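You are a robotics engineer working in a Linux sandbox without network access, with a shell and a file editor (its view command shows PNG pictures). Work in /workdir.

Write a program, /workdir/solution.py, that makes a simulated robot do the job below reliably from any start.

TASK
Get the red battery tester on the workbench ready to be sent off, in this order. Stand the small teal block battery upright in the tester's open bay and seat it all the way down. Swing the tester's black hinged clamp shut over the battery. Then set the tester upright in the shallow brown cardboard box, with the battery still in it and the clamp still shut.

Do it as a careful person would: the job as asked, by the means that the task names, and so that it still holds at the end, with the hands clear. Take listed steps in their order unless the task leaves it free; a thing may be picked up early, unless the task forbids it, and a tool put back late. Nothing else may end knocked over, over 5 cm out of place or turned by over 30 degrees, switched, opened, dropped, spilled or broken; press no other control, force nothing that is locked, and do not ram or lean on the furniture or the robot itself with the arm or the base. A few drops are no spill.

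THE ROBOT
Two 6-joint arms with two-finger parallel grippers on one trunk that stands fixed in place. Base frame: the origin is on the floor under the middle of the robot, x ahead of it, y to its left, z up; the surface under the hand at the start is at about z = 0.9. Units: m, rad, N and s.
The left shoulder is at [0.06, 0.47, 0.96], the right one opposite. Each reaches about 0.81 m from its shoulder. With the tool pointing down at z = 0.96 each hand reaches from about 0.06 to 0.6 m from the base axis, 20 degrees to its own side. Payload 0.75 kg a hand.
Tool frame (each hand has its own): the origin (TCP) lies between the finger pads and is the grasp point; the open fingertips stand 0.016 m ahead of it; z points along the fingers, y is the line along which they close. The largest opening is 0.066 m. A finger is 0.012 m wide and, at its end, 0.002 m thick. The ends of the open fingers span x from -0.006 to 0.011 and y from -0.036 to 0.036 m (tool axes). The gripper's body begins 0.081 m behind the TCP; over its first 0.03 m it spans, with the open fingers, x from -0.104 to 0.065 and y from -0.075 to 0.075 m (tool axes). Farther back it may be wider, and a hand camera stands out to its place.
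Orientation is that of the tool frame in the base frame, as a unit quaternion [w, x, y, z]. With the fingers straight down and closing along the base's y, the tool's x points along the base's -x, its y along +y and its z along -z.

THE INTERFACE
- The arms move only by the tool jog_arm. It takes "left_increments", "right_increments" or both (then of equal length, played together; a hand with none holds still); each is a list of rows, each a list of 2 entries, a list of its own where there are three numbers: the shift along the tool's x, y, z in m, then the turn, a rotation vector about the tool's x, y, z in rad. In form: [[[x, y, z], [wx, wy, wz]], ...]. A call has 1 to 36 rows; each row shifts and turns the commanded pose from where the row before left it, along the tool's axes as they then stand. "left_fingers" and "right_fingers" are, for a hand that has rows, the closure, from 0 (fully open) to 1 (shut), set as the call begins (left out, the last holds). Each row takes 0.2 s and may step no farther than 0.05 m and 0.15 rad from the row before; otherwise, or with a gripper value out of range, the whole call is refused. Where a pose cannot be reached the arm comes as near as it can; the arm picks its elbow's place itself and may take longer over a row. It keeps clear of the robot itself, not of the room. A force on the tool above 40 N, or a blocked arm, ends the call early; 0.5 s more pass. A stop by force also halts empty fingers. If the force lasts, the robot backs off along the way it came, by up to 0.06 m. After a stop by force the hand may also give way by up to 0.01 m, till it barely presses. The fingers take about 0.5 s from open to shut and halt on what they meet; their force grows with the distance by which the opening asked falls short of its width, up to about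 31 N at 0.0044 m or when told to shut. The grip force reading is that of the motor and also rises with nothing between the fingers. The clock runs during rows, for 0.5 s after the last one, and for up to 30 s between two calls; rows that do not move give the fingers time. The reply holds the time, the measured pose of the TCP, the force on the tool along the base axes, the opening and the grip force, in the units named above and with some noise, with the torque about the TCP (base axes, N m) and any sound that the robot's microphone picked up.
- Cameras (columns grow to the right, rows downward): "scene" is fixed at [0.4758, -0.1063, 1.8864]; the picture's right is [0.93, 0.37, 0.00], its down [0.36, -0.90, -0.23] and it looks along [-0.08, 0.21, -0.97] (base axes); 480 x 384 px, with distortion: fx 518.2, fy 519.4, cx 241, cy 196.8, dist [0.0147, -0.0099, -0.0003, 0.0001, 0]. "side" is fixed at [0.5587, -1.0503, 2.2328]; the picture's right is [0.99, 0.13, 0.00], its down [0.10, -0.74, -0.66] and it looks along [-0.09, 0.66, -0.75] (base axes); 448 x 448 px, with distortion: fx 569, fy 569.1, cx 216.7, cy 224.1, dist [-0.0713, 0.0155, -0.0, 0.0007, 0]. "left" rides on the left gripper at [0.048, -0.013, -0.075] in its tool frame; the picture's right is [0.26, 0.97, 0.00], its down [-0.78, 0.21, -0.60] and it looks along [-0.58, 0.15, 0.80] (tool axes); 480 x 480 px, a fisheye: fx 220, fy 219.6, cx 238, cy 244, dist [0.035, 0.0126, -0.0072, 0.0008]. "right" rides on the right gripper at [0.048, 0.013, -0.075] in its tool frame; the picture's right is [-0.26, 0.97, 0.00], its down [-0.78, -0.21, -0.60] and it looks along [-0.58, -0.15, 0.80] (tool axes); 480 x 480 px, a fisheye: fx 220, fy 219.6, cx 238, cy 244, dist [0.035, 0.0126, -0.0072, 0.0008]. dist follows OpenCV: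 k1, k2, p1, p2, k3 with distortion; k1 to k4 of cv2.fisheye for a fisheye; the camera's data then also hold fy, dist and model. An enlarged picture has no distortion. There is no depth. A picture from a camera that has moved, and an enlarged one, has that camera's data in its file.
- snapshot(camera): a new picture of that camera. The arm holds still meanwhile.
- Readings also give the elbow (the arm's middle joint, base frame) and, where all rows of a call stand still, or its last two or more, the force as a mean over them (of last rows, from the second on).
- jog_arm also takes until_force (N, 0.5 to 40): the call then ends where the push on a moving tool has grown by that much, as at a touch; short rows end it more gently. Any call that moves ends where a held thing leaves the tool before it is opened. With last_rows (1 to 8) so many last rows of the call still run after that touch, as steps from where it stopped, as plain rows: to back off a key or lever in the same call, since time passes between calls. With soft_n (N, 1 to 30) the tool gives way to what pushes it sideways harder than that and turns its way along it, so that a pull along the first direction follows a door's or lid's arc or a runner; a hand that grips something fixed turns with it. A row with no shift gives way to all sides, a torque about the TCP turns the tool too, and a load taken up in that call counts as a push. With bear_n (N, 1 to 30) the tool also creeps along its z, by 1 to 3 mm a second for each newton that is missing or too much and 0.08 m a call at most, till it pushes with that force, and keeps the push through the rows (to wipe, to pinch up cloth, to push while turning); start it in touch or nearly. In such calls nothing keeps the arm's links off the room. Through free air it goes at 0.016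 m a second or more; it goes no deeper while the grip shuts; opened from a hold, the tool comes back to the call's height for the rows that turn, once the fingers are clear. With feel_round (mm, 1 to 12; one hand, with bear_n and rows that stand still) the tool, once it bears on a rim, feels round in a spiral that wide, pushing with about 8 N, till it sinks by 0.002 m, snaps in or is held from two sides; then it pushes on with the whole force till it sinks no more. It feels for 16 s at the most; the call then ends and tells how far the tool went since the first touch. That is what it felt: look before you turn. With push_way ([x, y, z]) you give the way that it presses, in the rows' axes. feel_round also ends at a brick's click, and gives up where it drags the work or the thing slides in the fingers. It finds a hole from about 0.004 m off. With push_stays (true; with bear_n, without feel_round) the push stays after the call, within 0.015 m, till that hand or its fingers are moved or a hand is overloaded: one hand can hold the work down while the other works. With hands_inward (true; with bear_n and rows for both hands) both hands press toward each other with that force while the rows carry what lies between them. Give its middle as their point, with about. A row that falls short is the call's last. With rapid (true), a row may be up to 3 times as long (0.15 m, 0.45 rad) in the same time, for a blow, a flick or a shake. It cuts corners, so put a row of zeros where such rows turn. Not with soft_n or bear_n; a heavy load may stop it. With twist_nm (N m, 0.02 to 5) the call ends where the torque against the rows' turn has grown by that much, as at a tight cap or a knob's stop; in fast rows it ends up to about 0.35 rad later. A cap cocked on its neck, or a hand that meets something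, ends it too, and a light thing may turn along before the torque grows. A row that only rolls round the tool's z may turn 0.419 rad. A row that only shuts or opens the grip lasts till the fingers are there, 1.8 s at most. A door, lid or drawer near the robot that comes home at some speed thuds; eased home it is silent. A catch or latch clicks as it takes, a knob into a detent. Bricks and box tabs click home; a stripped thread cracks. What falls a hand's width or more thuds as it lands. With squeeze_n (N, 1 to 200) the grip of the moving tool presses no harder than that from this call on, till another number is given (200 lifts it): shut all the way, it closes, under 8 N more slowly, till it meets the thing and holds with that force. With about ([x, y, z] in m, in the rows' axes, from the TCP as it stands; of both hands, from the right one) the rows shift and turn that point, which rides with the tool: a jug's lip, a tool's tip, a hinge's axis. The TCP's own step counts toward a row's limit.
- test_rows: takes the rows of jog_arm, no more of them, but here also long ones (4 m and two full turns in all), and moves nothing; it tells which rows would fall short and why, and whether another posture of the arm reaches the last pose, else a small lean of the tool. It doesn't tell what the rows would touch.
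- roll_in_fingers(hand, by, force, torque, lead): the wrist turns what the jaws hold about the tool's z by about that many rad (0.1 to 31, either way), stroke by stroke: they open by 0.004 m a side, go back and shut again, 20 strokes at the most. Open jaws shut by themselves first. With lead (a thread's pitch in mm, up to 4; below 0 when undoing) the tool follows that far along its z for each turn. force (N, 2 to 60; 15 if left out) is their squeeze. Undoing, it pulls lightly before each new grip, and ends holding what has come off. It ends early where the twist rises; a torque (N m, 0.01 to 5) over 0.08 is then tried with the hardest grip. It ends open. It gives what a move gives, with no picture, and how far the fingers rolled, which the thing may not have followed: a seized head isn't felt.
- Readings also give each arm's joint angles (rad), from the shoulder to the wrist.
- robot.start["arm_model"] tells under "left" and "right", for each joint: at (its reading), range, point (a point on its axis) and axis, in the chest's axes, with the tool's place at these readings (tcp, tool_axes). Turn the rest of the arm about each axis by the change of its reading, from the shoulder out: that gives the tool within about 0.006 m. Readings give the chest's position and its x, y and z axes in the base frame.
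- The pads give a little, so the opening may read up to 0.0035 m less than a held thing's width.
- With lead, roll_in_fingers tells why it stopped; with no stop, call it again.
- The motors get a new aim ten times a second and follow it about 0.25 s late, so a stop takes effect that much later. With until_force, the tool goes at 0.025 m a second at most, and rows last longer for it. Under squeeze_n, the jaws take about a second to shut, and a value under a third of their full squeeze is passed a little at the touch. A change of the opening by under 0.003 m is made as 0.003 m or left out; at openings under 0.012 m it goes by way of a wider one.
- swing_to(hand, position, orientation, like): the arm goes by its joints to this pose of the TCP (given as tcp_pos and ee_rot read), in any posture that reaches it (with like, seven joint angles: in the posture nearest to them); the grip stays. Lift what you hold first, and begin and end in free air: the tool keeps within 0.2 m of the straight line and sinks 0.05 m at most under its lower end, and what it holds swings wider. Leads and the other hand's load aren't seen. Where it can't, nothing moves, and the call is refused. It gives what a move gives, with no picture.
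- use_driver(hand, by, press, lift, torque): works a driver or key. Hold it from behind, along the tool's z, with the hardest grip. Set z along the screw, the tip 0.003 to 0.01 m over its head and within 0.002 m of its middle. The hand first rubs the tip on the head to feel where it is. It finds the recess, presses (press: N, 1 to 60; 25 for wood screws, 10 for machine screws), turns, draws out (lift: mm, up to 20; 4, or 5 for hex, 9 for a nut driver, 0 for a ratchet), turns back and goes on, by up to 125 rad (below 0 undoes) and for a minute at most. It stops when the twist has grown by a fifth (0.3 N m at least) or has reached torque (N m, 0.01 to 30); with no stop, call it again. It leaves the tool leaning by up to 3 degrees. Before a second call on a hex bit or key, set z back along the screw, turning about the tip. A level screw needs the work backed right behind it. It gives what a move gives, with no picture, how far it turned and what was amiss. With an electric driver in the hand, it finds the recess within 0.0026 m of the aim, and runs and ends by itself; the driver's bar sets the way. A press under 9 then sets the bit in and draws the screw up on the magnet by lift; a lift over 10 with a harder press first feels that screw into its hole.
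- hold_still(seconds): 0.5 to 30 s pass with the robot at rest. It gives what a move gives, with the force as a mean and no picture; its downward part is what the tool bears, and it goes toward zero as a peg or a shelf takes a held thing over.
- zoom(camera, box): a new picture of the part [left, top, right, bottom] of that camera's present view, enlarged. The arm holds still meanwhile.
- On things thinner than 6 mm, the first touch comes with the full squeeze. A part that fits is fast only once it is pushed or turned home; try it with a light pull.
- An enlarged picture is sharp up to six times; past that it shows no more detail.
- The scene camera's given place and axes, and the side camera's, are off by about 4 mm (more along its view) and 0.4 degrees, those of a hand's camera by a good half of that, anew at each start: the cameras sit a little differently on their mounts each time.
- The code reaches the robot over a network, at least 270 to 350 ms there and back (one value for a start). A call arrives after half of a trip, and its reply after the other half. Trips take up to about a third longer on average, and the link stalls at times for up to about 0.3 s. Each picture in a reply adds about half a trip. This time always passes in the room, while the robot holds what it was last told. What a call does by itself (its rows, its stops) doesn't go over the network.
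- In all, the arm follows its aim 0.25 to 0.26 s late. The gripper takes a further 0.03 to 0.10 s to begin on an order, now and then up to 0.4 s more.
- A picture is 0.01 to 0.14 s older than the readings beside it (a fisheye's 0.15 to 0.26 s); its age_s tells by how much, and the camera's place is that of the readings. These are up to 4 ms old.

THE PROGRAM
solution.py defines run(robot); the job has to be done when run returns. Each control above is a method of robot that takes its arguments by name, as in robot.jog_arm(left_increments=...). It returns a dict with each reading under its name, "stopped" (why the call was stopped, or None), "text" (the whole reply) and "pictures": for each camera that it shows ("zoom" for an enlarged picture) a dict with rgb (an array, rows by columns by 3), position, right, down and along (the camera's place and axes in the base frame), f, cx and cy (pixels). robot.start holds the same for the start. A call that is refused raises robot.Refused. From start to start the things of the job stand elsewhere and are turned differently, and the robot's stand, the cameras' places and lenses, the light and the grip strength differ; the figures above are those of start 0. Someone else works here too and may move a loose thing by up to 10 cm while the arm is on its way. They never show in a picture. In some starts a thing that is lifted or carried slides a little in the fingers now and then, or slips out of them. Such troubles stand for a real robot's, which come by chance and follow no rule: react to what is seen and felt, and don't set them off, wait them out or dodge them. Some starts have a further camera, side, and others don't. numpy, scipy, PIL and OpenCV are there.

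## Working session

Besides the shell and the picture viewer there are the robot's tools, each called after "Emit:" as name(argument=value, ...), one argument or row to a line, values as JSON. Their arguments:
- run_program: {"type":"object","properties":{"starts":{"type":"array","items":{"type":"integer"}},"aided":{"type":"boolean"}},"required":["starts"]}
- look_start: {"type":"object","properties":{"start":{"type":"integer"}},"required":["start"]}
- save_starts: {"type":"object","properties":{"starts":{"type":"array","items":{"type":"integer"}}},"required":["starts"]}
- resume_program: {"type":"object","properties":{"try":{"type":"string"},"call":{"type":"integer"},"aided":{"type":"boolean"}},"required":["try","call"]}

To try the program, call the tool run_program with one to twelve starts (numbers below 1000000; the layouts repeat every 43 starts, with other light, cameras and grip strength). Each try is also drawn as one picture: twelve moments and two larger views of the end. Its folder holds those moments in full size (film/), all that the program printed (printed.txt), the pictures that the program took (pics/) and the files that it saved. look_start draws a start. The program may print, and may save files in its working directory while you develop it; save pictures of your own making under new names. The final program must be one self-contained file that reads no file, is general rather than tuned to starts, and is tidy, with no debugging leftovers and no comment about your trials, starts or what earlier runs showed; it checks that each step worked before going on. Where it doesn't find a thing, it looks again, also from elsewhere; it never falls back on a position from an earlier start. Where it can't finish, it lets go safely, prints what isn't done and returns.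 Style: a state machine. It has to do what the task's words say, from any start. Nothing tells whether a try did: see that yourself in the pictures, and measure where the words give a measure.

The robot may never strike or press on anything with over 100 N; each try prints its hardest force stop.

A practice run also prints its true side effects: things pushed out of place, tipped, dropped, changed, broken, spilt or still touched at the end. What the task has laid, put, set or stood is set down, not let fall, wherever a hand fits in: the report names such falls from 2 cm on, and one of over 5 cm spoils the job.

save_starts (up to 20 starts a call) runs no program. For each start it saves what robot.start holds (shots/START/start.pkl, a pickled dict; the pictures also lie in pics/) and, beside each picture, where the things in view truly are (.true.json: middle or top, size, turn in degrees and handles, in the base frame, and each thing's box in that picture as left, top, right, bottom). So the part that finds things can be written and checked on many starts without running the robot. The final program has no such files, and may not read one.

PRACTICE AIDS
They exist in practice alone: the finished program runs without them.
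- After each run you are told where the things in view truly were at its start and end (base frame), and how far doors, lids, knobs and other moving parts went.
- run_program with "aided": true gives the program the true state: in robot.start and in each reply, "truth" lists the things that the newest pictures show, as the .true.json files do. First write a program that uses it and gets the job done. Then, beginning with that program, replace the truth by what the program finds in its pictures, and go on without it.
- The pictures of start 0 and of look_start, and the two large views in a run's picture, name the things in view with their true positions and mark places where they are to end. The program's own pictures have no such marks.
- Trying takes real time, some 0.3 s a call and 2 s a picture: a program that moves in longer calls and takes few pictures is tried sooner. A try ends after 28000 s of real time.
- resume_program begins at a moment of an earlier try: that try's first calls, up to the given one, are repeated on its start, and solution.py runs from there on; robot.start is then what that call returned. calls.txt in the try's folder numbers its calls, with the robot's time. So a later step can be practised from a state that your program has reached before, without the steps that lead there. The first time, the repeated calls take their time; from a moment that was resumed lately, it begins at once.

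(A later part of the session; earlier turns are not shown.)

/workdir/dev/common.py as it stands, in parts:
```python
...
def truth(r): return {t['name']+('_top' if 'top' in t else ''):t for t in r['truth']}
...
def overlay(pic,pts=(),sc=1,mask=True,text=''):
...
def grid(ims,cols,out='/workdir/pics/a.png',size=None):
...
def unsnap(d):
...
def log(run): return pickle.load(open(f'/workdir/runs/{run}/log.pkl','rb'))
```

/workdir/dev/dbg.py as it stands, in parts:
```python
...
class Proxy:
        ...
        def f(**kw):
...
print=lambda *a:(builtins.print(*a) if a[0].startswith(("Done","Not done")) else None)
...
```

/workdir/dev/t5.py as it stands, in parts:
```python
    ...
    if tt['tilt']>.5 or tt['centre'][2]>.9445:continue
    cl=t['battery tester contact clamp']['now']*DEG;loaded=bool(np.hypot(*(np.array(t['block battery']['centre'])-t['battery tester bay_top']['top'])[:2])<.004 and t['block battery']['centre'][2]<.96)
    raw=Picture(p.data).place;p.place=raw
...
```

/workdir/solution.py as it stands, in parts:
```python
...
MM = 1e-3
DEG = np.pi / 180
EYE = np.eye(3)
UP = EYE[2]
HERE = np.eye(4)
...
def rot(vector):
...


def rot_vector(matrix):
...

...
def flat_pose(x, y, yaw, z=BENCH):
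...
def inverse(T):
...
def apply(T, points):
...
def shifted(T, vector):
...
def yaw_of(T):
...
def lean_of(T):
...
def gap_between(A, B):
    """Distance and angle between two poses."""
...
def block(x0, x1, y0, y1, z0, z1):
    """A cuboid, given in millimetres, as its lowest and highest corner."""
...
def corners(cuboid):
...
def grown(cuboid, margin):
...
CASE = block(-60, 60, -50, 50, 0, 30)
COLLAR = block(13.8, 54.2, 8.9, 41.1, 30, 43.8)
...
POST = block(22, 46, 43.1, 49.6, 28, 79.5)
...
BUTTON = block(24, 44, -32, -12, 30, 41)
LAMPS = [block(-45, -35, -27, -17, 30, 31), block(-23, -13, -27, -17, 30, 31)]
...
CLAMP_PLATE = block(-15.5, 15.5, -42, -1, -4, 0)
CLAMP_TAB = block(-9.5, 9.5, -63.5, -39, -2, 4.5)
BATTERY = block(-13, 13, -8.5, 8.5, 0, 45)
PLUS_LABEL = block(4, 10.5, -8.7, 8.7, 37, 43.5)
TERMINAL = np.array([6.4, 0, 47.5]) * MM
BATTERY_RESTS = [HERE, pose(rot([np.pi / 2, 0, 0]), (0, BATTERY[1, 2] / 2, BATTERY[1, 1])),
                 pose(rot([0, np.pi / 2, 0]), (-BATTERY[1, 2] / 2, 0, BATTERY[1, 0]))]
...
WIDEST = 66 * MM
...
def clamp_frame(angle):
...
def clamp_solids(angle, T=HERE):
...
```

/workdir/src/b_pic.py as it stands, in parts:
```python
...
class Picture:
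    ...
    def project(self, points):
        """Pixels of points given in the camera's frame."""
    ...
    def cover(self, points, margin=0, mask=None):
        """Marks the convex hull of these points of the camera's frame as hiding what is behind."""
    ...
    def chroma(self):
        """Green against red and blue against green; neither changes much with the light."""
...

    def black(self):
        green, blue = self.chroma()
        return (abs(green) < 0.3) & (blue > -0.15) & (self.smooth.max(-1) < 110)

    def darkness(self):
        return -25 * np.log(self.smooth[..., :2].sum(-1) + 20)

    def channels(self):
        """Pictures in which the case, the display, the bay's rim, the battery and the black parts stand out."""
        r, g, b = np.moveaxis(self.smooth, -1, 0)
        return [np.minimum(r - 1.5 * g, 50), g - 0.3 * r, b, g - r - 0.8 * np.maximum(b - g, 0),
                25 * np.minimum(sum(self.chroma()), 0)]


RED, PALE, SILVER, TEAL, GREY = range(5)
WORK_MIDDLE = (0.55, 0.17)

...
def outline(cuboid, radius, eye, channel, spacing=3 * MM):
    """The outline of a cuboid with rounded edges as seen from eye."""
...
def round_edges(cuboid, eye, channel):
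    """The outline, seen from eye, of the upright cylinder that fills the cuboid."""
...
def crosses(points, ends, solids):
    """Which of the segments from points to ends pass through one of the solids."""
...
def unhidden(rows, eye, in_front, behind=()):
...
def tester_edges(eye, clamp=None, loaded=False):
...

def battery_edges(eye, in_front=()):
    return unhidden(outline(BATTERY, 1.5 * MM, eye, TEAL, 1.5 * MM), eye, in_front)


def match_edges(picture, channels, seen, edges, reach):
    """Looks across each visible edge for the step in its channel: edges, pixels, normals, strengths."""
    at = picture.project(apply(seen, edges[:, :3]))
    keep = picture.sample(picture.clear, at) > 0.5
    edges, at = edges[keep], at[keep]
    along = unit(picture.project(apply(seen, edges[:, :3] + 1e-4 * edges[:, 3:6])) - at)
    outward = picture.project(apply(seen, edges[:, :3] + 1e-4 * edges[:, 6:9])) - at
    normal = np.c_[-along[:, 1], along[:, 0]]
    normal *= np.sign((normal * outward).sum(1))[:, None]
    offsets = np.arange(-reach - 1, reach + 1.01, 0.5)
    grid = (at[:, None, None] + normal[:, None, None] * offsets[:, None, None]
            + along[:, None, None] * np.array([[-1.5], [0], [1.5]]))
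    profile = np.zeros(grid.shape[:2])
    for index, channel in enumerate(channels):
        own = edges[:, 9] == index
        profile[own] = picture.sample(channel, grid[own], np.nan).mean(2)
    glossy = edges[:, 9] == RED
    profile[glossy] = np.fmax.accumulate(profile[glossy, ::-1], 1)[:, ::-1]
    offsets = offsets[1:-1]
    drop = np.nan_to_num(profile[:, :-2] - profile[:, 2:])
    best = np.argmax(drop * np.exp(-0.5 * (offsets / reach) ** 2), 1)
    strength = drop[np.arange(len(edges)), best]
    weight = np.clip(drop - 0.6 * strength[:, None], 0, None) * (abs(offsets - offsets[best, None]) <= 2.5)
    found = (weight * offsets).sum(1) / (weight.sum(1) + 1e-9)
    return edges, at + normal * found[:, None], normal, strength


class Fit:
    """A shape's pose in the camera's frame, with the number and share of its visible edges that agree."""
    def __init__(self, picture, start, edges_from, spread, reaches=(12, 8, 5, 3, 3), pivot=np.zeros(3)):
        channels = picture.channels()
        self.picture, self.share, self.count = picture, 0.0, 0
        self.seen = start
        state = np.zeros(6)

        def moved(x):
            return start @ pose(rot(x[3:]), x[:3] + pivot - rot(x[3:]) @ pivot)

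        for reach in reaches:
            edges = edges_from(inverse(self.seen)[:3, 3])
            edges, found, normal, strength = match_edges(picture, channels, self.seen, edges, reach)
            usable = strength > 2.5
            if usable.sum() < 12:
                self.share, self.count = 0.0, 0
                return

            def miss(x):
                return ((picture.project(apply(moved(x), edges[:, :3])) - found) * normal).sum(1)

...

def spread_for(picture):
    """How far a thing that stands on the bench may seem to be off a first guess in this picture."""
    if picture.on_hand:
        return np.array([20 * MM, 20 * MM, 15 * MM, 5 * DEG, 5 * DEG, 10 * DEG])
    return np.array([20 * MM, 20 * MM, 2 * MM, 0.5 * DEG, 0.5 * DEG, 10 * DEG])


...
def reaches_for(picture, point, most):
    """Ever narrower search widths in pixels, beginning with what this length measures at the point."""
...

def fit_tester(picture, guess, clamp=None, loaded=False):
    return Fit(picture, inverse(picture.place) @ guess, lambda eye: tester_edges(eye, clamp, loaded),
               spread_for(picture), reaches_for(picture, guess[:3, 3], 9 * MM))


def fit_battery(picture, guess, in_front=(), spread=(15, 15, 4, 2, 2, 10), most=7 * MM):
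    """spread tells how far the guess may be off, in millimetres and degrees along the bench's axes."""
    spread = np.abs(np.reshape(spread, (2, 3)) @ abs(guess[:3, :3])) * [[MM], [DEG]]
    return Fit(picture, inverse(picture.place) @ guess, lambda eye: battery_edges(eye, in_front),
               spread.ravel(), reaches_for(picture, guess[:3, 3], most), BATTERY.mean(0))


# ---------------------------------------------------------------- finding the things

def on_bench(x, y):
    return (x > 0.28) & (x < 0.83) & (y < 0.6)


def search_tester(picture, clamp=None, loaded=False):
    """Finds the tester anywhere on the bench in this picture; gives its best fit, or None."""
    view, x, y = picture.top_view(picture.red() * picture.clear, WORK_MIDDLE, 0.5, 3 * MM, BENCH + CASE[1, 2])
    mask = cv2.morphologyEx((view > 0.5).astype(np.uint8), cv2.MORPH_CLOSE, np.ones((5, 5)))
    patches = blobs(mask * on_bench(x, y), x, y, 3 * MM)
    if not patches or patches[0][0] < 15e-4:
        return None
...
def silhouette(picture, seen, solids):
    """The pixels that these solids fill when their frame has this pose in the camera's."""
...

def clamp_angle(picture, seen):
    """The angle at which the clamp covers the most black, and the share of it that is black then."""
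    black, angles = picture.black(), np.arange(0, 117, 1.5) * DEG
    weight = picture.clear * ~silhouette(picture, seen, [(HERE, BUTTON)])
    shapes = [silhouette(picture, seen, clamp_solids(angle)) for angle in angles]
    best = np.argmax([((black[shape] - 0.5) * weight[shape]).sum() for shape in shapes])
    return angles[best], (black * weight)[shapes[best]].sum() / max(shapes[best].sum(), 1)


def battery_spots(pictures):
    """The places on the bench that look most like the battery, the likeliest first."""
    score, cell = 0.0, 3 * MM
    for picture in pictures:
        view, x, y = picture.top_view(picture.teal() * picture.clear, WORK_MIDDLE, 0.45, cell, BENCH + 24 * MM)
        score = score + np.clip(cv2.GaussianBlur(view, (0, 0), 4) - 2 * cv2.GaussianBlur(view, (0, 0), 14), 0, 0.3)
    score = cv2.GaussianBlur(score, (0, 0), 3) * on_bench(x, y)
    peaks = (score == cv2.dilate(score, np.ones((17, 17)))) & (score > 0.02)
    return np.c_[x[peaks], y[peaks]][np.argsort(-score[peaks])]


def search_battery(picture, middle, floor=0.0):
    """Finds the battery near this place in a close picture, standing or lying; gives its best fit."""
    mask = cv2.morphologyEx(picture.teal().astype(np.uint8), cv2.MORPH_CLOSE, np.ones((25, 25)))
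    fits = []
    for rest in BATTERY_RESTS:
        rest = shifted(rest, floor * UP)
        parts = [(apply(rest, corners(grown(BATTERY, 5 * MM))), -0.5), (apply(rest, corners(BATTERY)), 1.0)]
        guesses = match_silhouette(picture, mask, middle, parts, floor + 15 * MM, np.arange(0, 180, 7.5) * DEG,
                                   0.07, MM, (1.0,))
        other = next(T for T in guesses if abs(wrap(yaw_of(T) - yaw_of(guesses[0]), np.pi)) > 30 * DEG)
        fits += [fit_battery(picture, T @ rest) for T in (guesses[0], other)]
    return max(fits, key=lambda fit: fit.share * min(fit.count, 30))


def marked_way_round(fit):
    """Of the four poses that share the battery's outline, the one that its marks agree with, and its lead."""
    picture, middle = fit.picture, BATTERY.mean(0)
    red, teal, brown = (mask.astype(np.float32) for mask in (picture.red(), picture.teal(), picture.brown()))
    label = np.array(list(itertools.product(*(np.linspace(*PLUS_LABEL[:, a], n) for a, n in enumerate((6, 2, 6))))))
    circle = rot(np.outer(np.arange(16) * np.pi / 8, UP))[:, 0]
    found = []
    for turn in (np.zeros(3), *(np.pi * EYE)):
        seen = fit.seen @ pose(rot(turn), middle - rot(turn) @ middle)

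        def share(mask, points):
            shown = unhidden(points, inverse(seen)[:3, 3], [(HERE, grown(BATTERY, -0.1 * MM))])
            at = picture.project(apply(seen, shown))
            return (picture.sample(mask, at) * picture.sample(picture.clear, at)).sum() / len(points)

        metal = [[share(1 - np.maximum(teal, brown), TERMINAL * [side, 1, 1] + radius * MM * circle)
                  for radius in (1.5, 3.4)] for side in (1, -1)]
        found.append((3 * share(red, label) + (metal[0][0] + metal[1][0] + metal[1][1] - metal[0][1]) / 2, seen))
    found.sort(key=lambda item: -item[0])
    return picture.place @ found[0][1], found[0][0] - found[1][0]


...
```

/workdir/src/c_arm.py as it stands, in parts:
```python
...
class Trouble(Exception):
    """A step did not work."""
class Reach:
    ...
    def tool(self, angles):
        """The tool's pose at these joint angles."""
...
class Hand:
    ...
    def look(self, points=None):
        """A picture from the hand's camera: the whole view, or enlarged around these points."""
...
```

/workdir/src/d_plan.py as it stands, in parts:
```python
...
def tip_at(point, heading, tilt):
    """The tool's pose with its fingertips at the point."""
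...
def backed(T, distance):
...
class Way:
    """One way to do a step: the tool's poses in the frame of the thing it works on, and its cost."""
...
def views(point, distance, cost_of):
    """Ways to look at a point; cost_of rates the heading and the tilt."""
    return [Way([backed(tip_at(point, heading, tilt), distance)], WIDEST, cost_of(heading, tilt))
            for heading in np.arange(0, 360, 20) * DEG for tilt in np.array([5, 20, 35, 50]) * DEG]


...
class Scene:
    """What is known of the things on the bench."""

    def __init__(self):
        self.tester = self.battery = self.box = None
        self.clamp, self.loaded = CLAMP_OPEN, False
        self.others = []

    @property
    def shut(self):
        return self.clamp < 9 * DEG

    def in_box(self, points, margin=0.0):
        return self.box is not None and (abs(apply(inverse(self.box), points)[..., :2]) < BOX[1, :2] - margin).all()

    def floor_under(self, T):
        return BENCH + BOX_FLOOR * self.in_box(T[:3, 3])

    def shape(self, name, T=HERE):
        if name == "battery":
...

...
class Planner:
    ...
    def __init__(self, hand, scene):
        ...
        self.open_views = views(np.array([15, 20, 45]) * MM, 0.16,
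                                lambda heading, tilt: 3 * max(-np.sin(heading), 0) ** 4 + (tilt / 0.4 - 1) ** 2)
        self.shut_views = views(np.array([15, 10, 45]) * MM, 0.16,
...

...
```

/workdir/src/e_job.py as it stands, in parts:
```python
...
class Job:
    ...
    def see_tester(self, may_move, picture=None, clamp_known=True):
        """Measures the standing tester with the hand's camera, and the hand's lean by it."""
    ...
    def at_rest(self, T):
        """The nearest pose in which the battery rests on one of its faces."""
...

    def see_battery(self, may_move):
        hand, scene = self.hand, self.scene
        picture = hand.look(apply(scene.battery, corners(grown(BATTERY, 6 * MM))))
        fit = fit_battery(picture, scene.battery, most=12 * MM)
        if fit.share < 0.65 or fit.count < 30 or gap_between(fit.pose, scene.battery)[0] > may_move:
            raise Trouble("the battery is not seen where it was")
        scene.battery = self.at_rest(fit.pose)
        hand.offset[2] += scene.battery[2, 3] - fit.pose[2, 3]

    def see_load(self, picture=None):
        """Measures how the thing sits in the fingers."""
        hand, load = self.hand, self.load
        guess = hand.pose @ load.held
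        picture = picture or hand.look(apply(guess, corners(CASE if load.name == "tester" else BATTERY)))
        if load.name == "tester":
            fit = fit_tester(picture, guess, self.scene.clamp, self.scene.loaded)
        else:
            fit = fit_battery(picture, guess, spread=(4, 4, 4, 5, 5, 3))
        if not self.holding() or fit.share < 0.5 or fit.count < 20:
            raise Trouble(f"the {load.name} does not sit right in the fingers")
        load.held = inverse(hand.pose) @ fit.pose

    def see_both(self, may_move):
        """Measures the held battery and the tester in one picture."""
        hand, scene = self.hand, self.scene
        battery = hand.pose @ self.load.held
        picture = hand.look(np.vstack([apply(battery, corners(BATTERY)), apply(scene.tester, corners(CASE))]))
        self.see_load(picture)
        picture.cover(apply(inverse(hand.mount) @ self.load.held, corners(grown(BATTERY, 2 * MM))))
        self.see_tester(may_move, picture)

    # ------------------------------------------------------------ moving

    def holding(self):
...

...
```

View /workdir/pics/a.png

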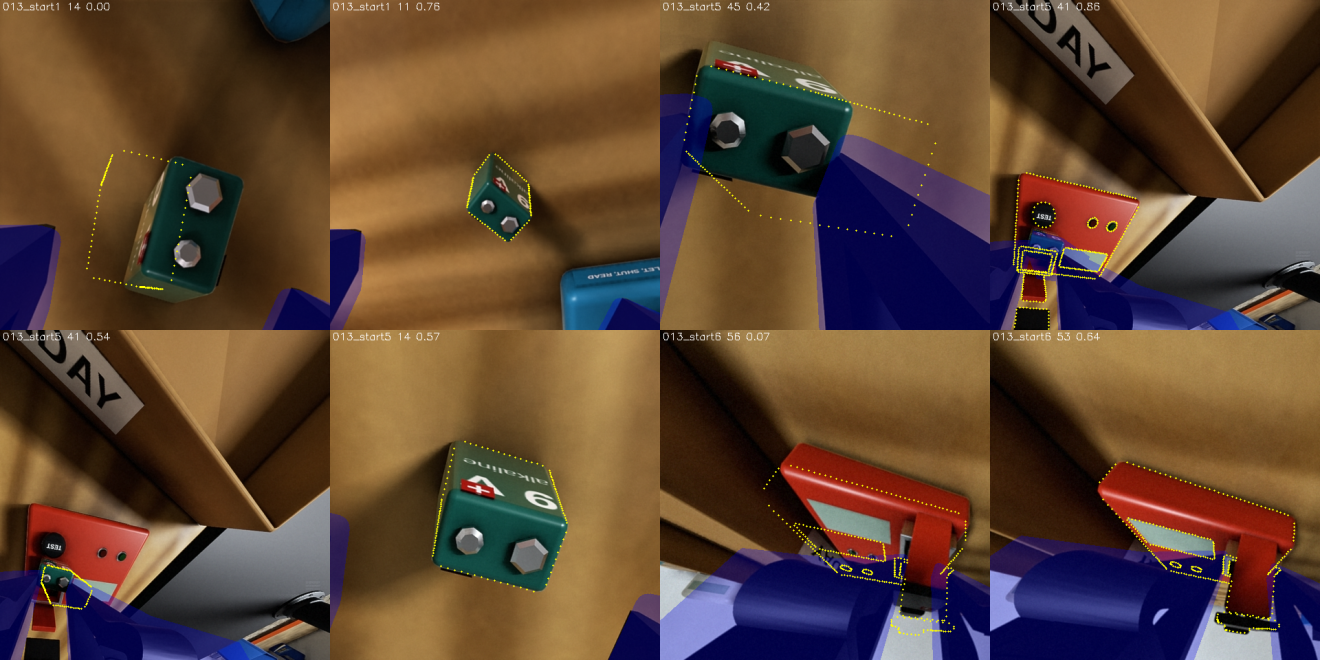

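```bash
cd /workdir && grep -l handle shots/*/pics/*.true.json | head -1 | xargs python3 -c "
import json,sys
for t in json.load(open(sys.argv[1]))['things']:
    if 'handle' in str(t):print(str(t)[:200])"; python3 - <<'E'
a=open('src/a_geom.py').read()
a=a.replace("TERMINAL = np.array([6.4, 0, 47.5]) * MM\n","TERMINALS = [block(3.4, 9.4, -3, 3, 45, 48), block(-10.5, -2.3, -4.1, 4.1, 45, 48)]\n")
a=a.replace("BATTERY = block(","CLAMP_CONTACTS = block(-13, 13, -36, -20, -4.5, -4)\nBATTERY = block(",1)
open('src/a_geom.py','w').write(a)
b=open('src/b_pic.py').read()
b=b.replace("TERMINAL * [side, 1, 1]","TERMINALS[0].mean(0) * [side, 1, 1] + MM * UP")
old=b[b.index("    def black(self):"):b.index("    def darkness(self):")]
b=b.replace(old,'''    def blackness(self):
        green, blue = self.chroma()
        return np.clip((green + blue + 0.95) / 0.5, 0, 1) * (green < 0.3) * (self.smooth.max(-1) < 110)

''')
old=b[b.index("def clamp_angle("):b.index("def battery_spots(")]
b=b.replace(old,'''def clamp_angle(picture, seen):
    """The angle at which the clamp covers the most black, and how black it is then.

    Its spring throws the clamp open or shut, so the angles between count for less.
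    """
    black, rated = picture.blackness(), []
    known = (picture.clear > 0) & ~silhouette(picture, seen, [(HERE, BUTTON)])
    for angle in np.arange(0, 117, 1.5) * DEG:
        shape = silhouette(picture, seen, clamp_solids(angle)) & known
        if apply(inverse(seen @ clamp_frame(angle)), np.zeros(3))[2] < 0:
            shape &= ~silhouette(picture, seen, [(clamp_frame(angle), CLAMP_CONTACTS)])
        weight = 0.5 if 40 * DEG < angle < 103 * DEG else 1.0
        rated.append((weight * (black[shape] - 0.5).sum(), angle, black[shape].sum() / (shape.sum() + 30)))
    return max(rated)[1:]


''')
old=b[b.index("def battery_edges("):b.index("def match_edges(")]
b=b.replace(old,'''def battery_edges(eye, in_front=(), marked=True):
    edges, body = outline(BATTERY, 1.5 * MM, eye, TEAL, 1.5 * MM), [(HERE, grown(BATTERY, -0.5 * MM))]
    if marked and eye[2] > BATTERY[1, 2]:
        rims = np.vstack([round_edges(part, eye, TEAL) for part in TERMINALS]) * np.r_[[1] * 6, [-1] * 3, 1]
        rims = rims[crosses(rims[:, :3], 2 * rims[:, :3] - eye, body)]
        edges = np.vstack([unhidden(edges, eye, [(HERE, part) for part in TERMINALS]), rims])
    return unhidden(edges, eye, in_front)


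''')
b=b.replace("def fit_battery(picture, guess, in_front=(), spread=(15, 15, 4, 2, 2, 10), most=7 * MM):","def fit_battery(picture, guess, in_front=(), spread=(15, 15, 5, 2, 2, 10), marked=True):")
b=b.replace("battery_edges(eye, in_front),\n               spread.ravel(), reaches_for(picture, guess[:3, 3], most)","battery_edges(eye, in_front, marked),\n               spread.ravel(), reaches_for(picture, guess[:3, 3], 7 * MM)")
b=b.replace("fit_battery(picture, T @ rest) for T","fit_battery(picture, T @ rest, marked=False) for T")
b=b.replace('''def spread_for(''','''def best_fit(fits):
    """The best of these fits, which are tried only until one leaves no doubt."""
    best = None
    for fit in fits:
        if fit is not None and (best is None or fit.worth > best.worth):
            best = fit
            if fit.worth > 0.78:
                break
    return best


def spread_for(''')
b=b.replace('''    @property
    def pose(self):
        return self.picture.place @ self.seen
''','''    @property
    def pose(self):
        return self.picture.place @ self.seen

    @property
    def worth(self):
        return self.share * min(self.count / 40, 1)
''')
b=b.replace("key=lambda fit: fit.share * min(fit.count, 30))","key=lambda fit: fit.worth)")
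open('src/b_pic.py','w').write(b)
e=open('src/e_job.py').read()
old=e[e.index("    def see_battery(self"):e.index("    def see_both(self")]
e=e.replace(old,'''    def see_battery(self, may_move):
        """Measures the resting battery with the hand's camera, and the hand's height by it."""
        hand, scene = self.hand, self.scene
        picture = hand.look(apply(scene.battery, corners(grown(BATTERY, 10 * MM))))
        nudges = sorted(itertools.product((0, -8, 8, -16, 16), (0, -8, 8, -16, 16), [0]), key=np.linalg.norm)
        fit = best_fit(fit_battery(picture, shifted(scene.battery, np.array(nudge) * MM)) for nudge in nudges)
        if fit.worth < 0.5 or gap_between(fit.pose, scene.battery)[0] > may_move:
            raise Trouble("the battery is not seen where it was")
        hand.offset[2] += self.at_rest(fit.pose)[2, 3] - fit.pose[2, 3]
        scene.battery = self.at_rest(fit.pose)

    def see_load(self, picture=None):
        """Measures how the thing sits in the fingers; it may have slid down or turned between the pads."""
        hand, scene, load = self.hand, self.scene, self.load
        if not self.holding():
            raise Trouble(f"the {load.name} has slipped out of the fingers")
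        shape = corners(CASE if load.name == "tester" else grown(BATTERY, 4 * MM))
        picture = picture or hand.look(apply(hand.pose @ load.held, shape))
        guesses = [shifted(hand.pose @ pose(rot([0, turn * DEG, 0])) @ load.held, -drop * MM * UP)
                   for drop in (0, 6, 12, 18) for turn in (0, -12, 12, -24, 24)]
        if load.name == "tester":
            fit = best_fit(fit_tester(picture, T, scene.clamp, scene.loaded) for T in guesses)
        else:
            fit = best_fit(fit_battery(picture, T, spread=(4, 4, 5, 6, 6, 4)) for T in guesses)
        if fit.worth < 0.45:
            raise Trouble(f"the {load.name} does not sit right in the fingers")
        load.held = inverse(hand.pose) @ fit.pose

''')
open('src/e_job.py','w').write(e)
d=open('src/d_plan.py').read()
d=d.replace('''    return [Way([backed(tip_at(point, heading, tilt), distance)], WIDEST, cost_of(heading, tilt))
            for heading in np.arange(0, 360, 20) * DEG for tilt in np.array([5, 20, 35, 50]) * DEG]''','''    return [Way([tip_at(point, heading, tilt) @ pose(EYE, (-0.03, 0, -distance))], WIDEST, cost_of(heading, tilt))
            for heading in np.arange(0, 360, 20) * DEG for tilt in np.array([5, 20, 35, 50]) * DEG]''')
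d=d.replace("lambda heading, tilt: 3 * max(-np.sin(heading), 0) ** 4 + (tilt / 0.4 - 1) ** 2)","lambda heading, tilt: 1 - np.sin(heading) + (tilt / 0.5 - 1) ** 2)")
open('src/d_plan.py','w').write(d)
E
cd dev && cat > t6.py <<'E'
from common import *
# clamp on all logged inspections; battery in hand / at rest refits against truth
for run in sys.argv[1:]:
  o=run+' cl';done=set();o2=''
  for name,l in log(run):
    if name=='clamp_angle' and l['p']['n'] not in done:
        p=unsnap(l['p']);done.add(p.n);a,s=clamp_angle(p,l['seen']);t=p.truth['battery tester contact clamp']['now']
        if len(done)<6 or abs(a/DEG-t)>9 or s<.6:o+=f" {t:.0f}>{a/DEG:.0f}/{s:.2f}"
    if name=='fit_battery' and l['p']['n'] not in done and len(o2)<330:
        p=unsnap(l['p']);done.add(p.n);g=l['args'][0];t=p.truth['block battery'];H=p.place@inverse(l['mount'])
        if l['opening']<.03: f=best_fit(fit_battery(p,shifted(H@pose(rot([0,tu*DEG,0]))@inverse(H)@g,-dr*MM*UP),spread=(4,4,5,6,6,4)) for dr in(0,6,12,18) for tu in(0,-12,12,-24,24))
        else: f=best_fit(fit_battery(p,shifted(g,np.array(n)*MM)) for n in sorted(itertools.product((0,-8,8,-16,16),(0,-8,8,-16,16),[0]),key=np.linalg.norm))
        o2+=f" #{p.n} {f.worth:.2f} dz{(apply(f.pose,[0,0,.024])[2]-t['centre'][2])*1e3:.0f} l{lean_of(f.pose)/DEG:.0f}/{t['tilt']}"
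  print(o);print('   ',o2)
E
python3 t6.py 013_start0 013_start1 013_start2 013_start4 013_start5 013_start6 012_start3
```

```text
{'name': 'battery tester contact clamp', 'centre': [0.607, 0.177, 1.016], 'handles': [[0.611, 0.186, 1.033]], 'moves': 'turns', 'axis': [-0.89, 0.46, 0.0], 'pivot': [0.571, 0.182, 0.985], 'now': 115.0
{'name': 'battery tester test button', 'centre': [0.567, 0.1, 0.938], 'handles': [[0.567, 0.1, 0.942]], 'moves': 'slides', 'axis': [0.0, 0.0, -1.0], 'now': -0.0, 'shut_open': [0.0, 0.004], 'box': [158
{'name': 'pool water tester read button', 'centre': [0.537, 0.4, 0.943], 'handles': [[0.537, 0.4, 0.947]], 'moves': 'slides', 'axis': [0.0, 0.0, -1.0], 'now': -0.0, 'shut_open': [0.0, 0.004]}
{'name': 'pool water tester light cap', 'centre': [0.637, 0.4, 0.973], 'handles': [[0.607, 0.4, 0.98]], 'moves': 'turns', 'axis': [0.0, 1.0, 0.0], 'pivot': [0.674, 0.4, 0.947], 'now': -0.0, 'shut_open
013_start0 cl 115>110/0.66 115>110/0.67 115>110/0.67 115>108/0.69 115>110/0.69
    
013_start1 cl 115>112/0.88 115>111/0.88 115>112/0.86
     #14 0.74 dz-4 l5/0 #28 0.81 dz-3 l8/0 #42 0.84 dz-3 l8/0 #56 0.83 dz-3 l8/0 #70 0.81 dz-4 l8/0 #84 0.80 dz-4 l8/0 #98 0.85 dz-3 l7/0 #112 0.83 dz-3 l8/0
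013_start2 cl 115>111/0.84
     #15 0.88 dz8 l2/0 #17 0.86 dz0 l2/0 #20 0.76 dz-1 l1/0 #22 0.80 dz-0 l1/1 #26 0.77 dz-6 l22/0 #36 0.69 dz-1 l1/0 #38 0.81 dz0 l0/0 #41 0.66 dz-0 l4/0 #43 0.79 dz1 l4/1 #46 0.82 dz-9 l1/0 #48 0.80 dz-3 l1/2 #52 0.80 dz-2 l1/4 #54 0.82 dz-1 l2/3 #56 0.81 dz-2 l1/3
013_start4 cl 115>111/0.88 115>111/0.89 115>111/0.90 115>111/0.88 115>111/0.89
    
013_start5 cl 115>111/0.80 115>110/0.82
     #14 0.61 dz-5 l2/0 #28 0.65 dz-6 l1/0 #30 0.71 dz1 l1/0 #33 0.60 dz-1 l0/0 #35 0.70 dz-2 l19/7 #39 0.83 dz-2 l16/9 #41 0.83 dz3 l21/10 #45 0.58 dz-6 l9/10 #46 0.48 dz7 l9/10 #47 0.47 dz8 l9/10 #63 0.83 dz0 l1/0 #66 0.77 dz-1 l0/0 #71 0.67 dz0 l9/1 #73 0.71 dz-0 l4/1 #78 0.88 dz-1 l2/5 #80 0.91 dz-1 l1/4 #84 0.90 dz0 l1/2 #87 0.87 dz-2 l1/4
013_start6 cl 115>111/0.84
     #14 0.75 dz-5 l1/0 #16 0.75 dz0 l1/0 #20 0.68 dz0 l1/0 #22 0.75 dz0 l1/0 #27 0.86 dz0 l0/0 #29 0.77 dz1 l3/1 #31 0.85 dz0 l2/1
012_start3 cl 115>112/0.93 1>21/0.86
     #15 0.81 dz-3 l2/0 #17 0.77 dz1 l2/0 #20 0.65 dz0 l5/0 #22 0.76 dz-0 l4/0 #26 0.85 dz2 l5/0 #28 0.85 dz1 l3/1 #32 0.80 dz1 l3/1 #34 0.81 dz1 l4/1
```

```bash
cd /workdir/dev && cat > cal3.py <<'E'
from common import *
kind=sys.argv[1];items=[]
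for run in sys.argv[2:]:
  done=set();last=None;k=0
  for name,l in log(run)[::-1]:
    if name!='fit_'+kind or l['p']['n'] in done or not l['p']['on_hand'] or l['share']<.6:continue
    p=unsnap(l['p']);done.add(p.n);t=p.truth;ch=p.channels();p.channels=lambda ch=ch:ch
    if any(gap_between(l['seen'],i[1])[0]<.012 and gap_between(l['seen'],i[1])[1]<.1 for i in items if i[4]==run):continue
    if kind=='tester':
        cl=t['battery tester contact clamp']['now']*DEG;ld=bool(np.hypot(*(np.array(t['block battery']['centre'])-t['battery tester bay_top']['top'])[:2])<.005 and t['block battery']['centre'][2]<.96)
        f=fit_tester(p,p.place@l['seen'],cl,ld);ef=lambda eye,cl=cl,ld=ld:tester_edges(eye,cl,ld);sp=spread_for(p)
    else:
        if t['block battery']['tilt']>1 or len(l['args'])>1:continue
        g=p.place@l['seen'];c=apply(g,[0,0,.04]);g=flat_pose(*c[:2],yaw_of(g),c[2]-.04)
        f=fit_battery(p,g,spread=(9,9,9,.3,.3,5));ef=battery_edges;sp=np.array([9*MM]*3+[.1*DEG,.1*DEG,3*DEG])
    if f.share>.55:items.append((p,f.seen,ef,sp,run))
print(len(items))
def score():
    s=0
    for p,seen,ef,sp,_ in items:
        f=Fit(p,seen,ef,sp,(6,4),np.array([0,0,.04]));e,found,n,st=match_edges(p,p.channels(),f.seen,ef(inverse(f.seen)[:3,3]),4)
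        miss=((p.project(apply(f.seen,e[:,:3]))-found)*n).sum(1);s+=(np.exp(-miss**2/2)*(st>2.5)).mean()
    return s/len(items)
def P(A,*idx):
    def f(d):
        for i,j,s in idx:A[i,j]+=s*d*MM
    return f
sym=lambda A,j:P(A,(0,j,-1),(1,j,1))
def multi(*fs):return lambda d:[f(d) for f in fs]
if kind=='tester':
    ps=[sym(CASE,0),sym(CASE,1),sym(BUTTON,0),P(BUTTON,(1,2,1)),multi(*[sym(L,j) for L in LAMPS for j in(0,1)]),multi(*[P(L,(1,2,1)) for L in LAMPS]),multi(*[P(L,(0,0,1),(1,0,1)) for L in LAMPS]),
     P(COLLAR,(1,2,1)),sym(POST,0),P(POST,(1,2,1)),P(POST,(1,1,1)),sym(CLAMP_PLATE,0),sym(CLAMP_TAB,0)]+[P(A,(i,j,1)) for A in(CLAMP_PLATE,CLAMP_TAB) for i in(0,1) for j in(1,2)]
    ps[2]=multi(sym(BUTTON,0),sym(BUTTON,1));names='CASE BUTTON LAMPS COLLAR POST CLAMP_PLATE CLAMP_TAB'
else:
    ps=[sym(BATTERY,0),sym(BATTERY,1),multi(*[P(T,(1,2,1)) for T in TERMINALS]),multi(*[P(T,(0,2,1)) for T in TERMINALS])]+[multi(sym(T,0),sym(T,1)) for T in TERMINALS]+[P(T,(0,0,1),(1,0,1)) for T in TERMINALS]+[P(BATTERY,(0,2,1))];names='BATTERY TERMINALS'
best=score();print(best)
for step in((1,.5,.25) if kind=='tester' else(.4,.2,.1)):
    for f in ps:
        for d in(step,-step):
            ok=False
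            for _ in range(4):
                f(d);s=score()
                if s>best+3e-4:best=s;ok=True
                else:f(-d);break
            if ok:break
print(best)
for n in names.split():print(n,np.round(np.swapaxes(np.array(globals()[n]),-1,-2).ravel()*1e3,2).tolist())
E
R="013_start0 013_start1 013_start2 013_start4 013_start5 013_start6 012_start3"; export OMP_NUM_THREADS=1; (timeout 560 python3 cal3.py tester $R > ct.txt &  timeout 560 python3 cal3.py battery $R > cb.txt; wait); cat ct.txt cb.txt
```

```text
45
0.7494629736570677
0.7767760651556967
CASE [-60.0, 60.0, -50.0, 50.0, 0.0, 30.0]
BUTTON [24.0, 44.0, -32.0, -12.0, 30.0, 40.0]
LAMPS [-45.5, -34.5, -27.5, -16.5, 30.0, 28.75, -23.5, -12.5, -27.5, -16.5, 30.0, 28.75]
COLLAR [13.8, 54.2, 8.9, 41.1, 30.0, 43.3]
POST [22.0, 46.0, 43.1, 50.1, 28.0, 78.5]
CLAMP_PLATE [-15.5, 15.5, -41.0, -1.5, -3.5, -0.5]
CLAMP_TAB [-9.0, 9.0, -62.0, -38.0, -6.0, 3.0]
16
0.6463879838005246
0.6918362089091257
BATTERY [-12.8, 12.8, -8.0, 8.0, 0.4, 45.0]
TERMINALS [3.2, 9.4, -3.1, 3.1, 44.9, 49.9, -10.3, -2.1, -4.1, 4.1, 44.9, 49.9]
```

```bash
cd /workdir && python3 - <<'E'
import re
a=open('src/a_geom.py').read()
def sub(name,val):
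    global a
    a=re.sub(rf"^{name} = .*$",f"{name} = {val}",a,flags=re.M)
sub('BUTTON','block(24, 44, -32, -12, 30, 40.5)')
sub('LAMPS','[block(-45.4, -34.6, -27.6, -16.8, 30, 30), block(-23.4, -12.6, -27.6, -16.8, 30, 30)]')
sub('COLLAR','block(13.8, 54.2, 8.9, 41.1, 30, 43.5)');sub('BAY','block(18, 50, 13, 37, 30, 43.5)')
sub('POST','block(22, 46, 43.1, 50, 28, 78.8)')
sub('CLAMP_PLATE','block(-15.5, 15.5, -41, -1.5, -3.5, -0.4)');sub('CLAMP_TAB','block(-9, 9, -62, -38, -5.5, 3)')
sub('CLAMP_CONTACTS','block(-13, 13, -36, -20, -4, -3.5)')
sub('BATTERY','block(-12.8, 12.8, -8.1, 8.1, 0, 44.5)')
sub('TERMINALS','[block(3.2, 9.4, -3.1, 3.1, 44.5, 49.3), block(-10.3, -2.1, -4.1, 4.1, 44.5, 49.3)]')
open('src/a_geom.py','w').write(a)
E
cd dev; python3 t6.py 013_start1 013_start2 013_start5 013_start6 012_start3 | cut -c1-330; python3 t5.py 012_start3 | awk '{print $1,$2,$3,$(NF-1),$NF}' | tr '\n' ';'
```

```text
013_start1 cl 115>114/0.85 115>114/0.86 115>114/0.87
     #14 0.68 dz1 l5/0 #28 0.77 dz-0 l8/0 #42 0.74 dz-1 l8/0 #56 0.74 dz-0 l8/0 #70 0.75 dz0 l8/0 #84 0.73 dz0 l8/0 #98 0.74 dz0 l8/0 #112 0.76 dz0 l8/0
013_start2 cl 115>111/0.84
     #15 0.92 dz9 l2/0 #17 0.87 dz1 l2/0 #20 0.80 dz0 l2/0 #22 0.86 dz1 l0/1 #26 0.67 dz-5 l10/0 #36 0.71 dz3 l2/0 #38 0.72 dz2 l1/0 #41 0.67 dz2 l3/0 #43 0.79 dz6 l1/1 #46 0.79 dz-9 l1/0 #48 0.85 dz3 l15/2 #52 0.79 dz2 l11/4 #54 0.80 dz-4 l14/3 #56 0.81 dz-7 l23/3
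013_start5 cl 115>111/0.81 115>111/0.81
     #14 0.50 dz-3 l1/0 #28 0.61 dz-3 l1/0 #30 0.64 dz3 l0/0 #33 0.67 dz1 l2/0 #35 0.74 dz2 l19/7 #39 0.80 dz2 l17/9 #41 0.90 dz3 l19/10 #45 0.54 dz-2 l8/10 #46 0.58 dz1 l11/10 #47 0.54 dz-6 l7/10 #63 0.86 dz4 l0/0 #66 0.75 dz1 l0/0 #71 0.72 dz1 l5/1 #73 0.67 dz3 l3/1 #78 0.86 dz0 l1/5 #80 0.82 dz0 l1/4 #84 0.82 dz1 l1/2 #87 0.8
013_start6 cl 115>112/0.84
     #14 0.73 dz-2 l0/0 #16 0.77 dz2 l0/0 #20 0.66 dz3 l3/0 #22 0.79 dz2 l3/0 #27 0.88 dz2 l1/0 #29 0.76 dz1 l2/1 #31 0.84 dz1 l1/1
012_start3 cl 115>112/0.95 1>22/0.87 1>14/0.81 1>12/0.86 1>10/0.89
     #15 0.78 dz0 l3/0 #17 0.80 dz2 l2/0 #20 0.68 dz2 l4/0 #22 0.81 dz2 l4/0 #26 0.89 dz4 l5/0 #28 0.90 dz2 l3/1 #32 0.85 dz2 l4/1 #34 0.85 dz2 l4/1
4 cl115 L0 cl114 0.87;6 cl115 L0 cl112 0.92;8 cl115 L0 cl114 0.96;26 cl115 L0 cl111 0.90;28 cl115 L0 cl111 0.96;32 cl115 L0 cl112 0.95;34 cl115 L0 cl112 0.95;40 cl115 L1 cl115 0.95;42 cl115 L1 cl115 0.88;49 cl 1 cl3 0.89;53 cl 1 cl4 0.84;57 cl 1 cl0 0.92;61 cl 1 cl3 0.92;63 cl 1 cl3 0.94;69 cl 1 cl3 0.97;86 cl 1 cl4 0.90;90 cl 1 cl2 0.58;94 cl 1 cl3 0.90;100 cl 1 cl3 0.90;102 cl 1 cl6 0.89;106 cl 1 cl2 0.84;110 cl 1 cl4 0.90;114 cl 1 cl0 0.87;116 cl 1 cl4 0.90;118 cl 1 cl4 0.90;124 cl 1 cl3 0.90;126 cl 1 cl4 0.90;130 cl 1 cl0 0.86;134 cl 1 cl4 0.89;
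```

```bash
cd /workdir/dev && cat > v13.py <<'E'
from common import *
ims=[]
for arg in sys.argv[1:]:
  run,ns=arg.split(':');want=list(map(int,ns.split(',')));done=set()
  for name,l in log(run):
    if name=='fit_battery' and l['p']['n'] in want and l['p']['n'] not in done:
        p=unsnap(l['p']);done.add(p.n);g=l['args'][0];t=p.truth['block battery'];H=p.place@inverse(l['mount'])
        f=best_fit(fit_battery(p,shifted(H@pose(rot([0,tu*DEG,0]))@inverse(H)@g,-dr*MM*UP),spread=(4,4,5,6,6,4)) for dr in(0,6,12,18) for tu in(0,-12,12,-24,24))
        e=battery_edges(inverse(f.seen)[:3,3]);u=p.project(apply(f.seen,e[:,:3]));c=u.mean(0);h=max(np.ptp(u,axis=0).max()*.7,40);sc=165/h
        p.rgb=255*(p.rgb/255)**.7
        im=overlay(p,[apply(f.seen,e[:,:3])],sc);im=cv2.getRectSubPix(im,(330,330),tuple((c*sc).tolist()))
        cv2.putText(im,f"{p.n} {f.worth:.2f} l{lean_of(f.pose)/DEG:.0f}/{t['tilt']} {np.round(rot_vector((inverse(g)@f.pose)[:3,:3])/DEG)}",(3,14),0,.5,(255,255,255));ims.append(im)
grid(ims,4)
E
python3 v13.py 013_start2:22,26,48,56 013_start5:35,39 012_start3:22,28
```

```text
(no output)
```

View /workdir/pics/a.png

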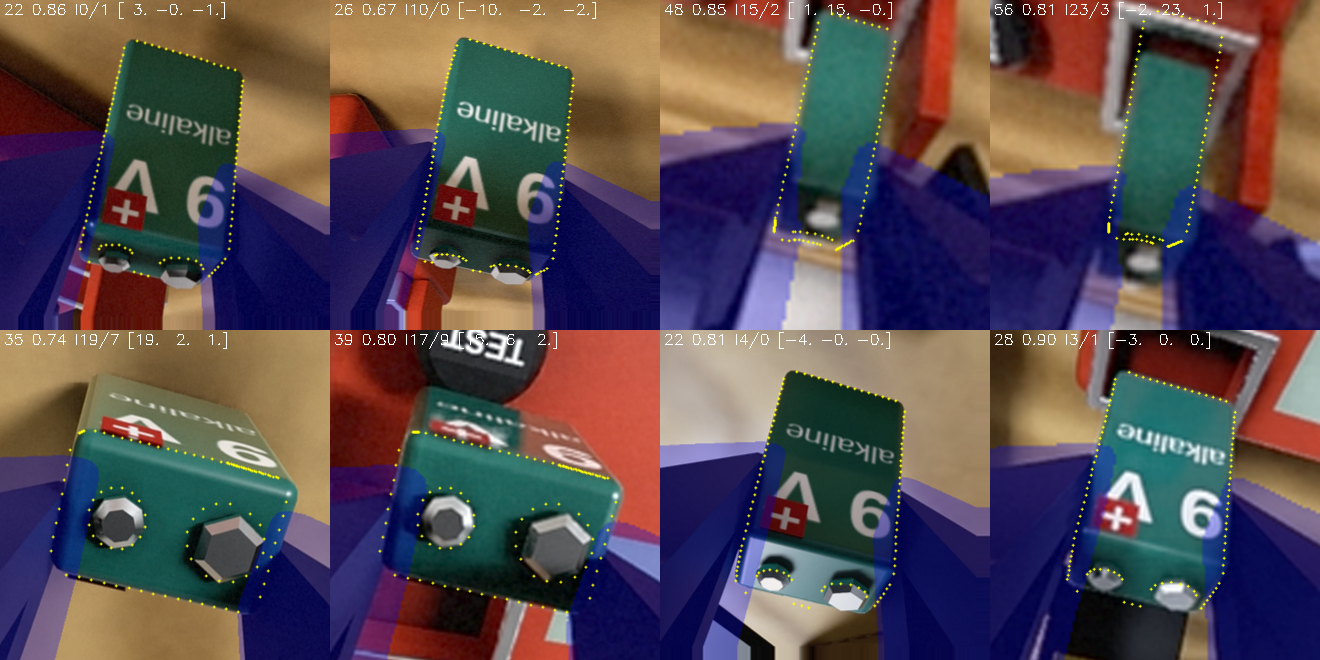

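```bash
cd /workdir && python3 - <<'E'
b=open('src/b_pic.py').read()
old=b[b.index("    def channels(self):"):b.index("WORK_MIDDLE =")]
b=b.replace(old,'''    @functools.cached_property
    def channels(self):
        """Pictures in which the case, the battery, its terminals, the display, the rim and black parts stand out."""
        r, g, b = np.moveaxis(self.smooth, -1, 0)
        near_teal = cv2.dilate(self.teal().astype(np.uint8), np.ones((9, 9))) > 0
        teal = np.where(near_teal, np.minimum(g - r - 0.8 * np.maximum(b - g, 0), 35), np.nan)
        return [np.minimum(r - 1.5 * g, 50), teal, -teal, g - 0.3 * r, b, 25 * np.minimum(sum(self.chroma()), 0)]


RED, TEAL, METAL, PALE, SILVER, GREY = range(6)
''')
b=b.replace("np.vstack([round_edges(part, eye, TEAL) for part in TERMINALS]) * np.r_[[1] * 6, [-1] * 3, 1]","np.vstack([round_edges(part, eye, METAL) for part in TERMINALS])")
b=b.replace('''    glossy = edges[:, 9] == RED
    profile[glossy] = np.fmax.accumulate(profile[glossy, ::-1], 1)[:, ::-1]
''','''    outermost = edges[:, 9] <= TEAL
    profile[outermost] = np.fmax.accumulate(profile[outermost, ::-1], 1)[:, ::-1]
''')
b=b.replace("def match_edges(picture, channels, seen","def match_edges(picture, seen").replace("enumerate(channels)","enumerate(picture.channels)").replace("        channels = picture.channels()\n","").replace("match_edges(picture, channels, self.seen","match_edges(picture, self.seen")
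b=b.replace('''def fit_tester(picture, guess, clamp=None, loaded=False):
    return Fit(picture, inverse(picture.place) @ guess, lambda eye: tester_edges(eye, clamp, loaded),
               spread_for(picture), reaches_for(picture, guess[:3, 3], 9 * MM))''','''def fit_tester(picture, guess, clamp=None, loaded=False):
    return Fit(picture, inverse(picture.place) @ guess, lambda eye: tester_edges(eye, clamp, loaded),
               spread_for(picture), reaches_for(picture, guess[:3, 3], 9 * MM))


def fit_held_battery(picture, guess, tool):
    """The pads leave the battery free only to slide and turn in their plane, and mostly it does neither."""
    def fit(T, slide, turn):
        across = abs(tool[:3, 1] @ T[:3, :3])
        spread = np.r_[(slide + (3 - slide) * across) * MM, (0.7 + (turn - 0.7) * across) * DEG]
        return Fit(picture, inverse(picture.place) @ T, battery_edges, spread,
                   reaches_for(picture, T[:3, 3], 5 * MM), apply(inverse(T), tool[:3, 3]))

    still = fit(guess, 1.0, 0.5)
    if still.worth > 0.75:
        return still
    moved = max((fit(T, 4, 4) for T in slides(guess, tool)), key=lambda found: found.worth)
    return moved if moved.worth > still.worth + 0.12 else still


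def slides(T, tool):
    """Poses that a held thing may have come to by sliding down and turning between the pads."""
    return [shifted(tool @ pose(rot([0, turn * DEG, 0])) @ inverse(tool) @ T, -drop * MM * UP)
            for drop in (0, 5, 10, 15) for turn in (0, -10, 10, -20, 20)]''')
open('src/b_pic.py','w').write(b)
e=open('src/e_job.py').read()
old=e[e.index("    def see_load(self"):e.index("    # ------------------------------------------------------------ moving")]
e=e.replace(old,'''    def see_load(self):
        """Measures how the thing sits in the fingers."""
        hand, scene, load = self.hand, self.scene, self.load
        if not self.holding():
            raise Trouble(f"the {load.name} has slipped out of the fingers")
        guess = hand.pose @ load.held
        if load.name == "tester":
            picture = hand.look(apply(guess, corners(CASE)))
            fit = best_fit(fit_tester(picture, T, scene.clamp, scene.loaded) for T in slides(guess, hand.pose))
        else:
            picture = hand.look(apply(guess, corners(grown(BATTERY, 5 * MM))))
            picture.clear[:] = 1
            fit = fit_held_battery(picture, guess, hand.pose)
        if fit.worth < 0.4:
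            raise Trouble(f"the {load.name} does not sit right in the fingers")
        load.held = inverse(hand.pose) @ fit.pose

    def see_both(self, may_move):
        """Measures the held battery and the tester from the same place."""
        self.see_load()
        picture = self.hand.look(apply(self.scene.tester, corners(CASE)))
        picture.cover(apply(inverse(self.hand.mount) @ self.load.held, corners(grown(BATTERY, 2 * MM))))
        self.see_tester(may_move, picture)

''')
open('src/e_job.py','w').write(e)
t=open('dev/cal3.py').read().replace(";ch=p.channels();p.channels=lambda ch=ch:ch","").replace("match_edges(p,p.channels(),","match_edges(p,")
open('dev/cal3.py','w').write(t)
E
cd dev && cat > t7.py <<'E'
from common import *
# held battery: sequential tracking against truth
for run in sys.argv[2:]:
  o=run;done=set();held=None;ims=[]
  for name,l in log(run):
    if name in('fit_battery','fit_held_battery') and l['p']['n'] not in done:
        p=unsnap(l['p']);done.add(p.n);g=l['args'][0];t=p.truth['block battery'];H=p.place@inverse(l['mount'])
        if l['opening']>.03:held=None;continue
        if held is None:held=inverse(H)@g
        if sys.argv[1]=='1':p.clear[:]=1
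        f=fit_held_battery(p,H@held,H);held=inverse(H)@f.pose
        o+=f" #{p.n} {f.worth:.2f} z{(apply(f.pose,[0,0,.024])[2]-t['centre'][2])*1e3:.0f} l{lean_of(f.pose)/DEG:.0f}/{t['tilt']}"
  print(o)
E
for m in 0 1; do python3 t7.py $m 013_start2 013_start5 013_start6 012_start3; done
```

```text
013_start2 #20 0.84 z1 l0/0 #22 0.84 z1 l0/1 #26 0.77 z-4 l0/0 #41 0.57 z-3 l1/0 #43 0.57 z-3 l1/1 #46 0.73 z-12 l1/0 #48 0.74 z-5 l2/2 #52 0.75 z-3 l3/4 #54 0.72 z-3 l2/3 #56 0.72 z-3 l2/3
013_start5 #33 0.39 z1 l1/0 #35 0.74 z3 l19/7 #39 0.76 z2 l16/9 #41 0.77 z4 l18/10 #45 0.65 z1 l15/10 #46 0.66 z0 l15/10 #47 0.67 z-0 l15/10 #71 0.38 z-0 l1/1 #73 0.53 z0 l1/1 #78 0.81 z-2 l4/5 #80 0.81 z-1 l3/4 #84 0.80 z0 l1/2 #87 0.80 z-1 l3/4 #90 0.80 z2 l1/2
013_start6 #20 0.72 z2 l1/0 #22 0.80 z2 l1/0 #27 0.82 z2 l0/0 #29 0.77 z-2 l1/1 #31 0.78 z-0 l1/1
012_start3 #20 0.58 z2 l4/0 #22 0.73 z2 l4/0 #26 0.90 z4 l4/0 #28 0.88 z2 l3/1 #32 0.87 z2 l3/1 #34 0.82 z3 l4/1
013_start2 #20 0.61 z1 l0/0 #22 0.60 z1 l1/1 #26 0.54 z-4 l0/0 #41 0.43 z-0 l0/0 #43 0.48 z1 l0/1 #46 0.73 z-9 l1/0 #48 0.76 z-2 l2/2 #52 0.71 z-1 l3/4 #54 0.72 z0 l2/3 #56 0.76 z-1 l2/3
013_start5 #33 0.46 z1 l1/0 #35 0.55 z3 l19/7 #39 0.63 z4 l16/9 #41 0.60 z6 l18/10 #45 0.67 z-0 l14/10 #46 0.67 z-0 l14/10 #47 0.67 z0 l14/10 #71 0.40 z-0 l1/1 #73 0.43 z-0 l1/1 #78 0.82 z-2 l4/5 #80 0.81 z-1 l3/4 #84 0.81 z0 l2/2 #87 0.79 z-1 l3/4 #90 0.79 z1 l2/2
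013_start6 #20 0.50 z2 l0/0 #22 0.56 z2 l0/0 #27 0.72 z-1 l3/0 #29 0.56 z-3 l2/1 #31 0.56 z-2 l2/1
012_start3 #20 0.44 z0 l1/0 #22 0.57 z1 l1/0 #26 0.78 z3 l0/0 #28 0.72 z1 l1/1 #32 0.72 z1 l1/1 #34 0.85 z1 l5/1
```

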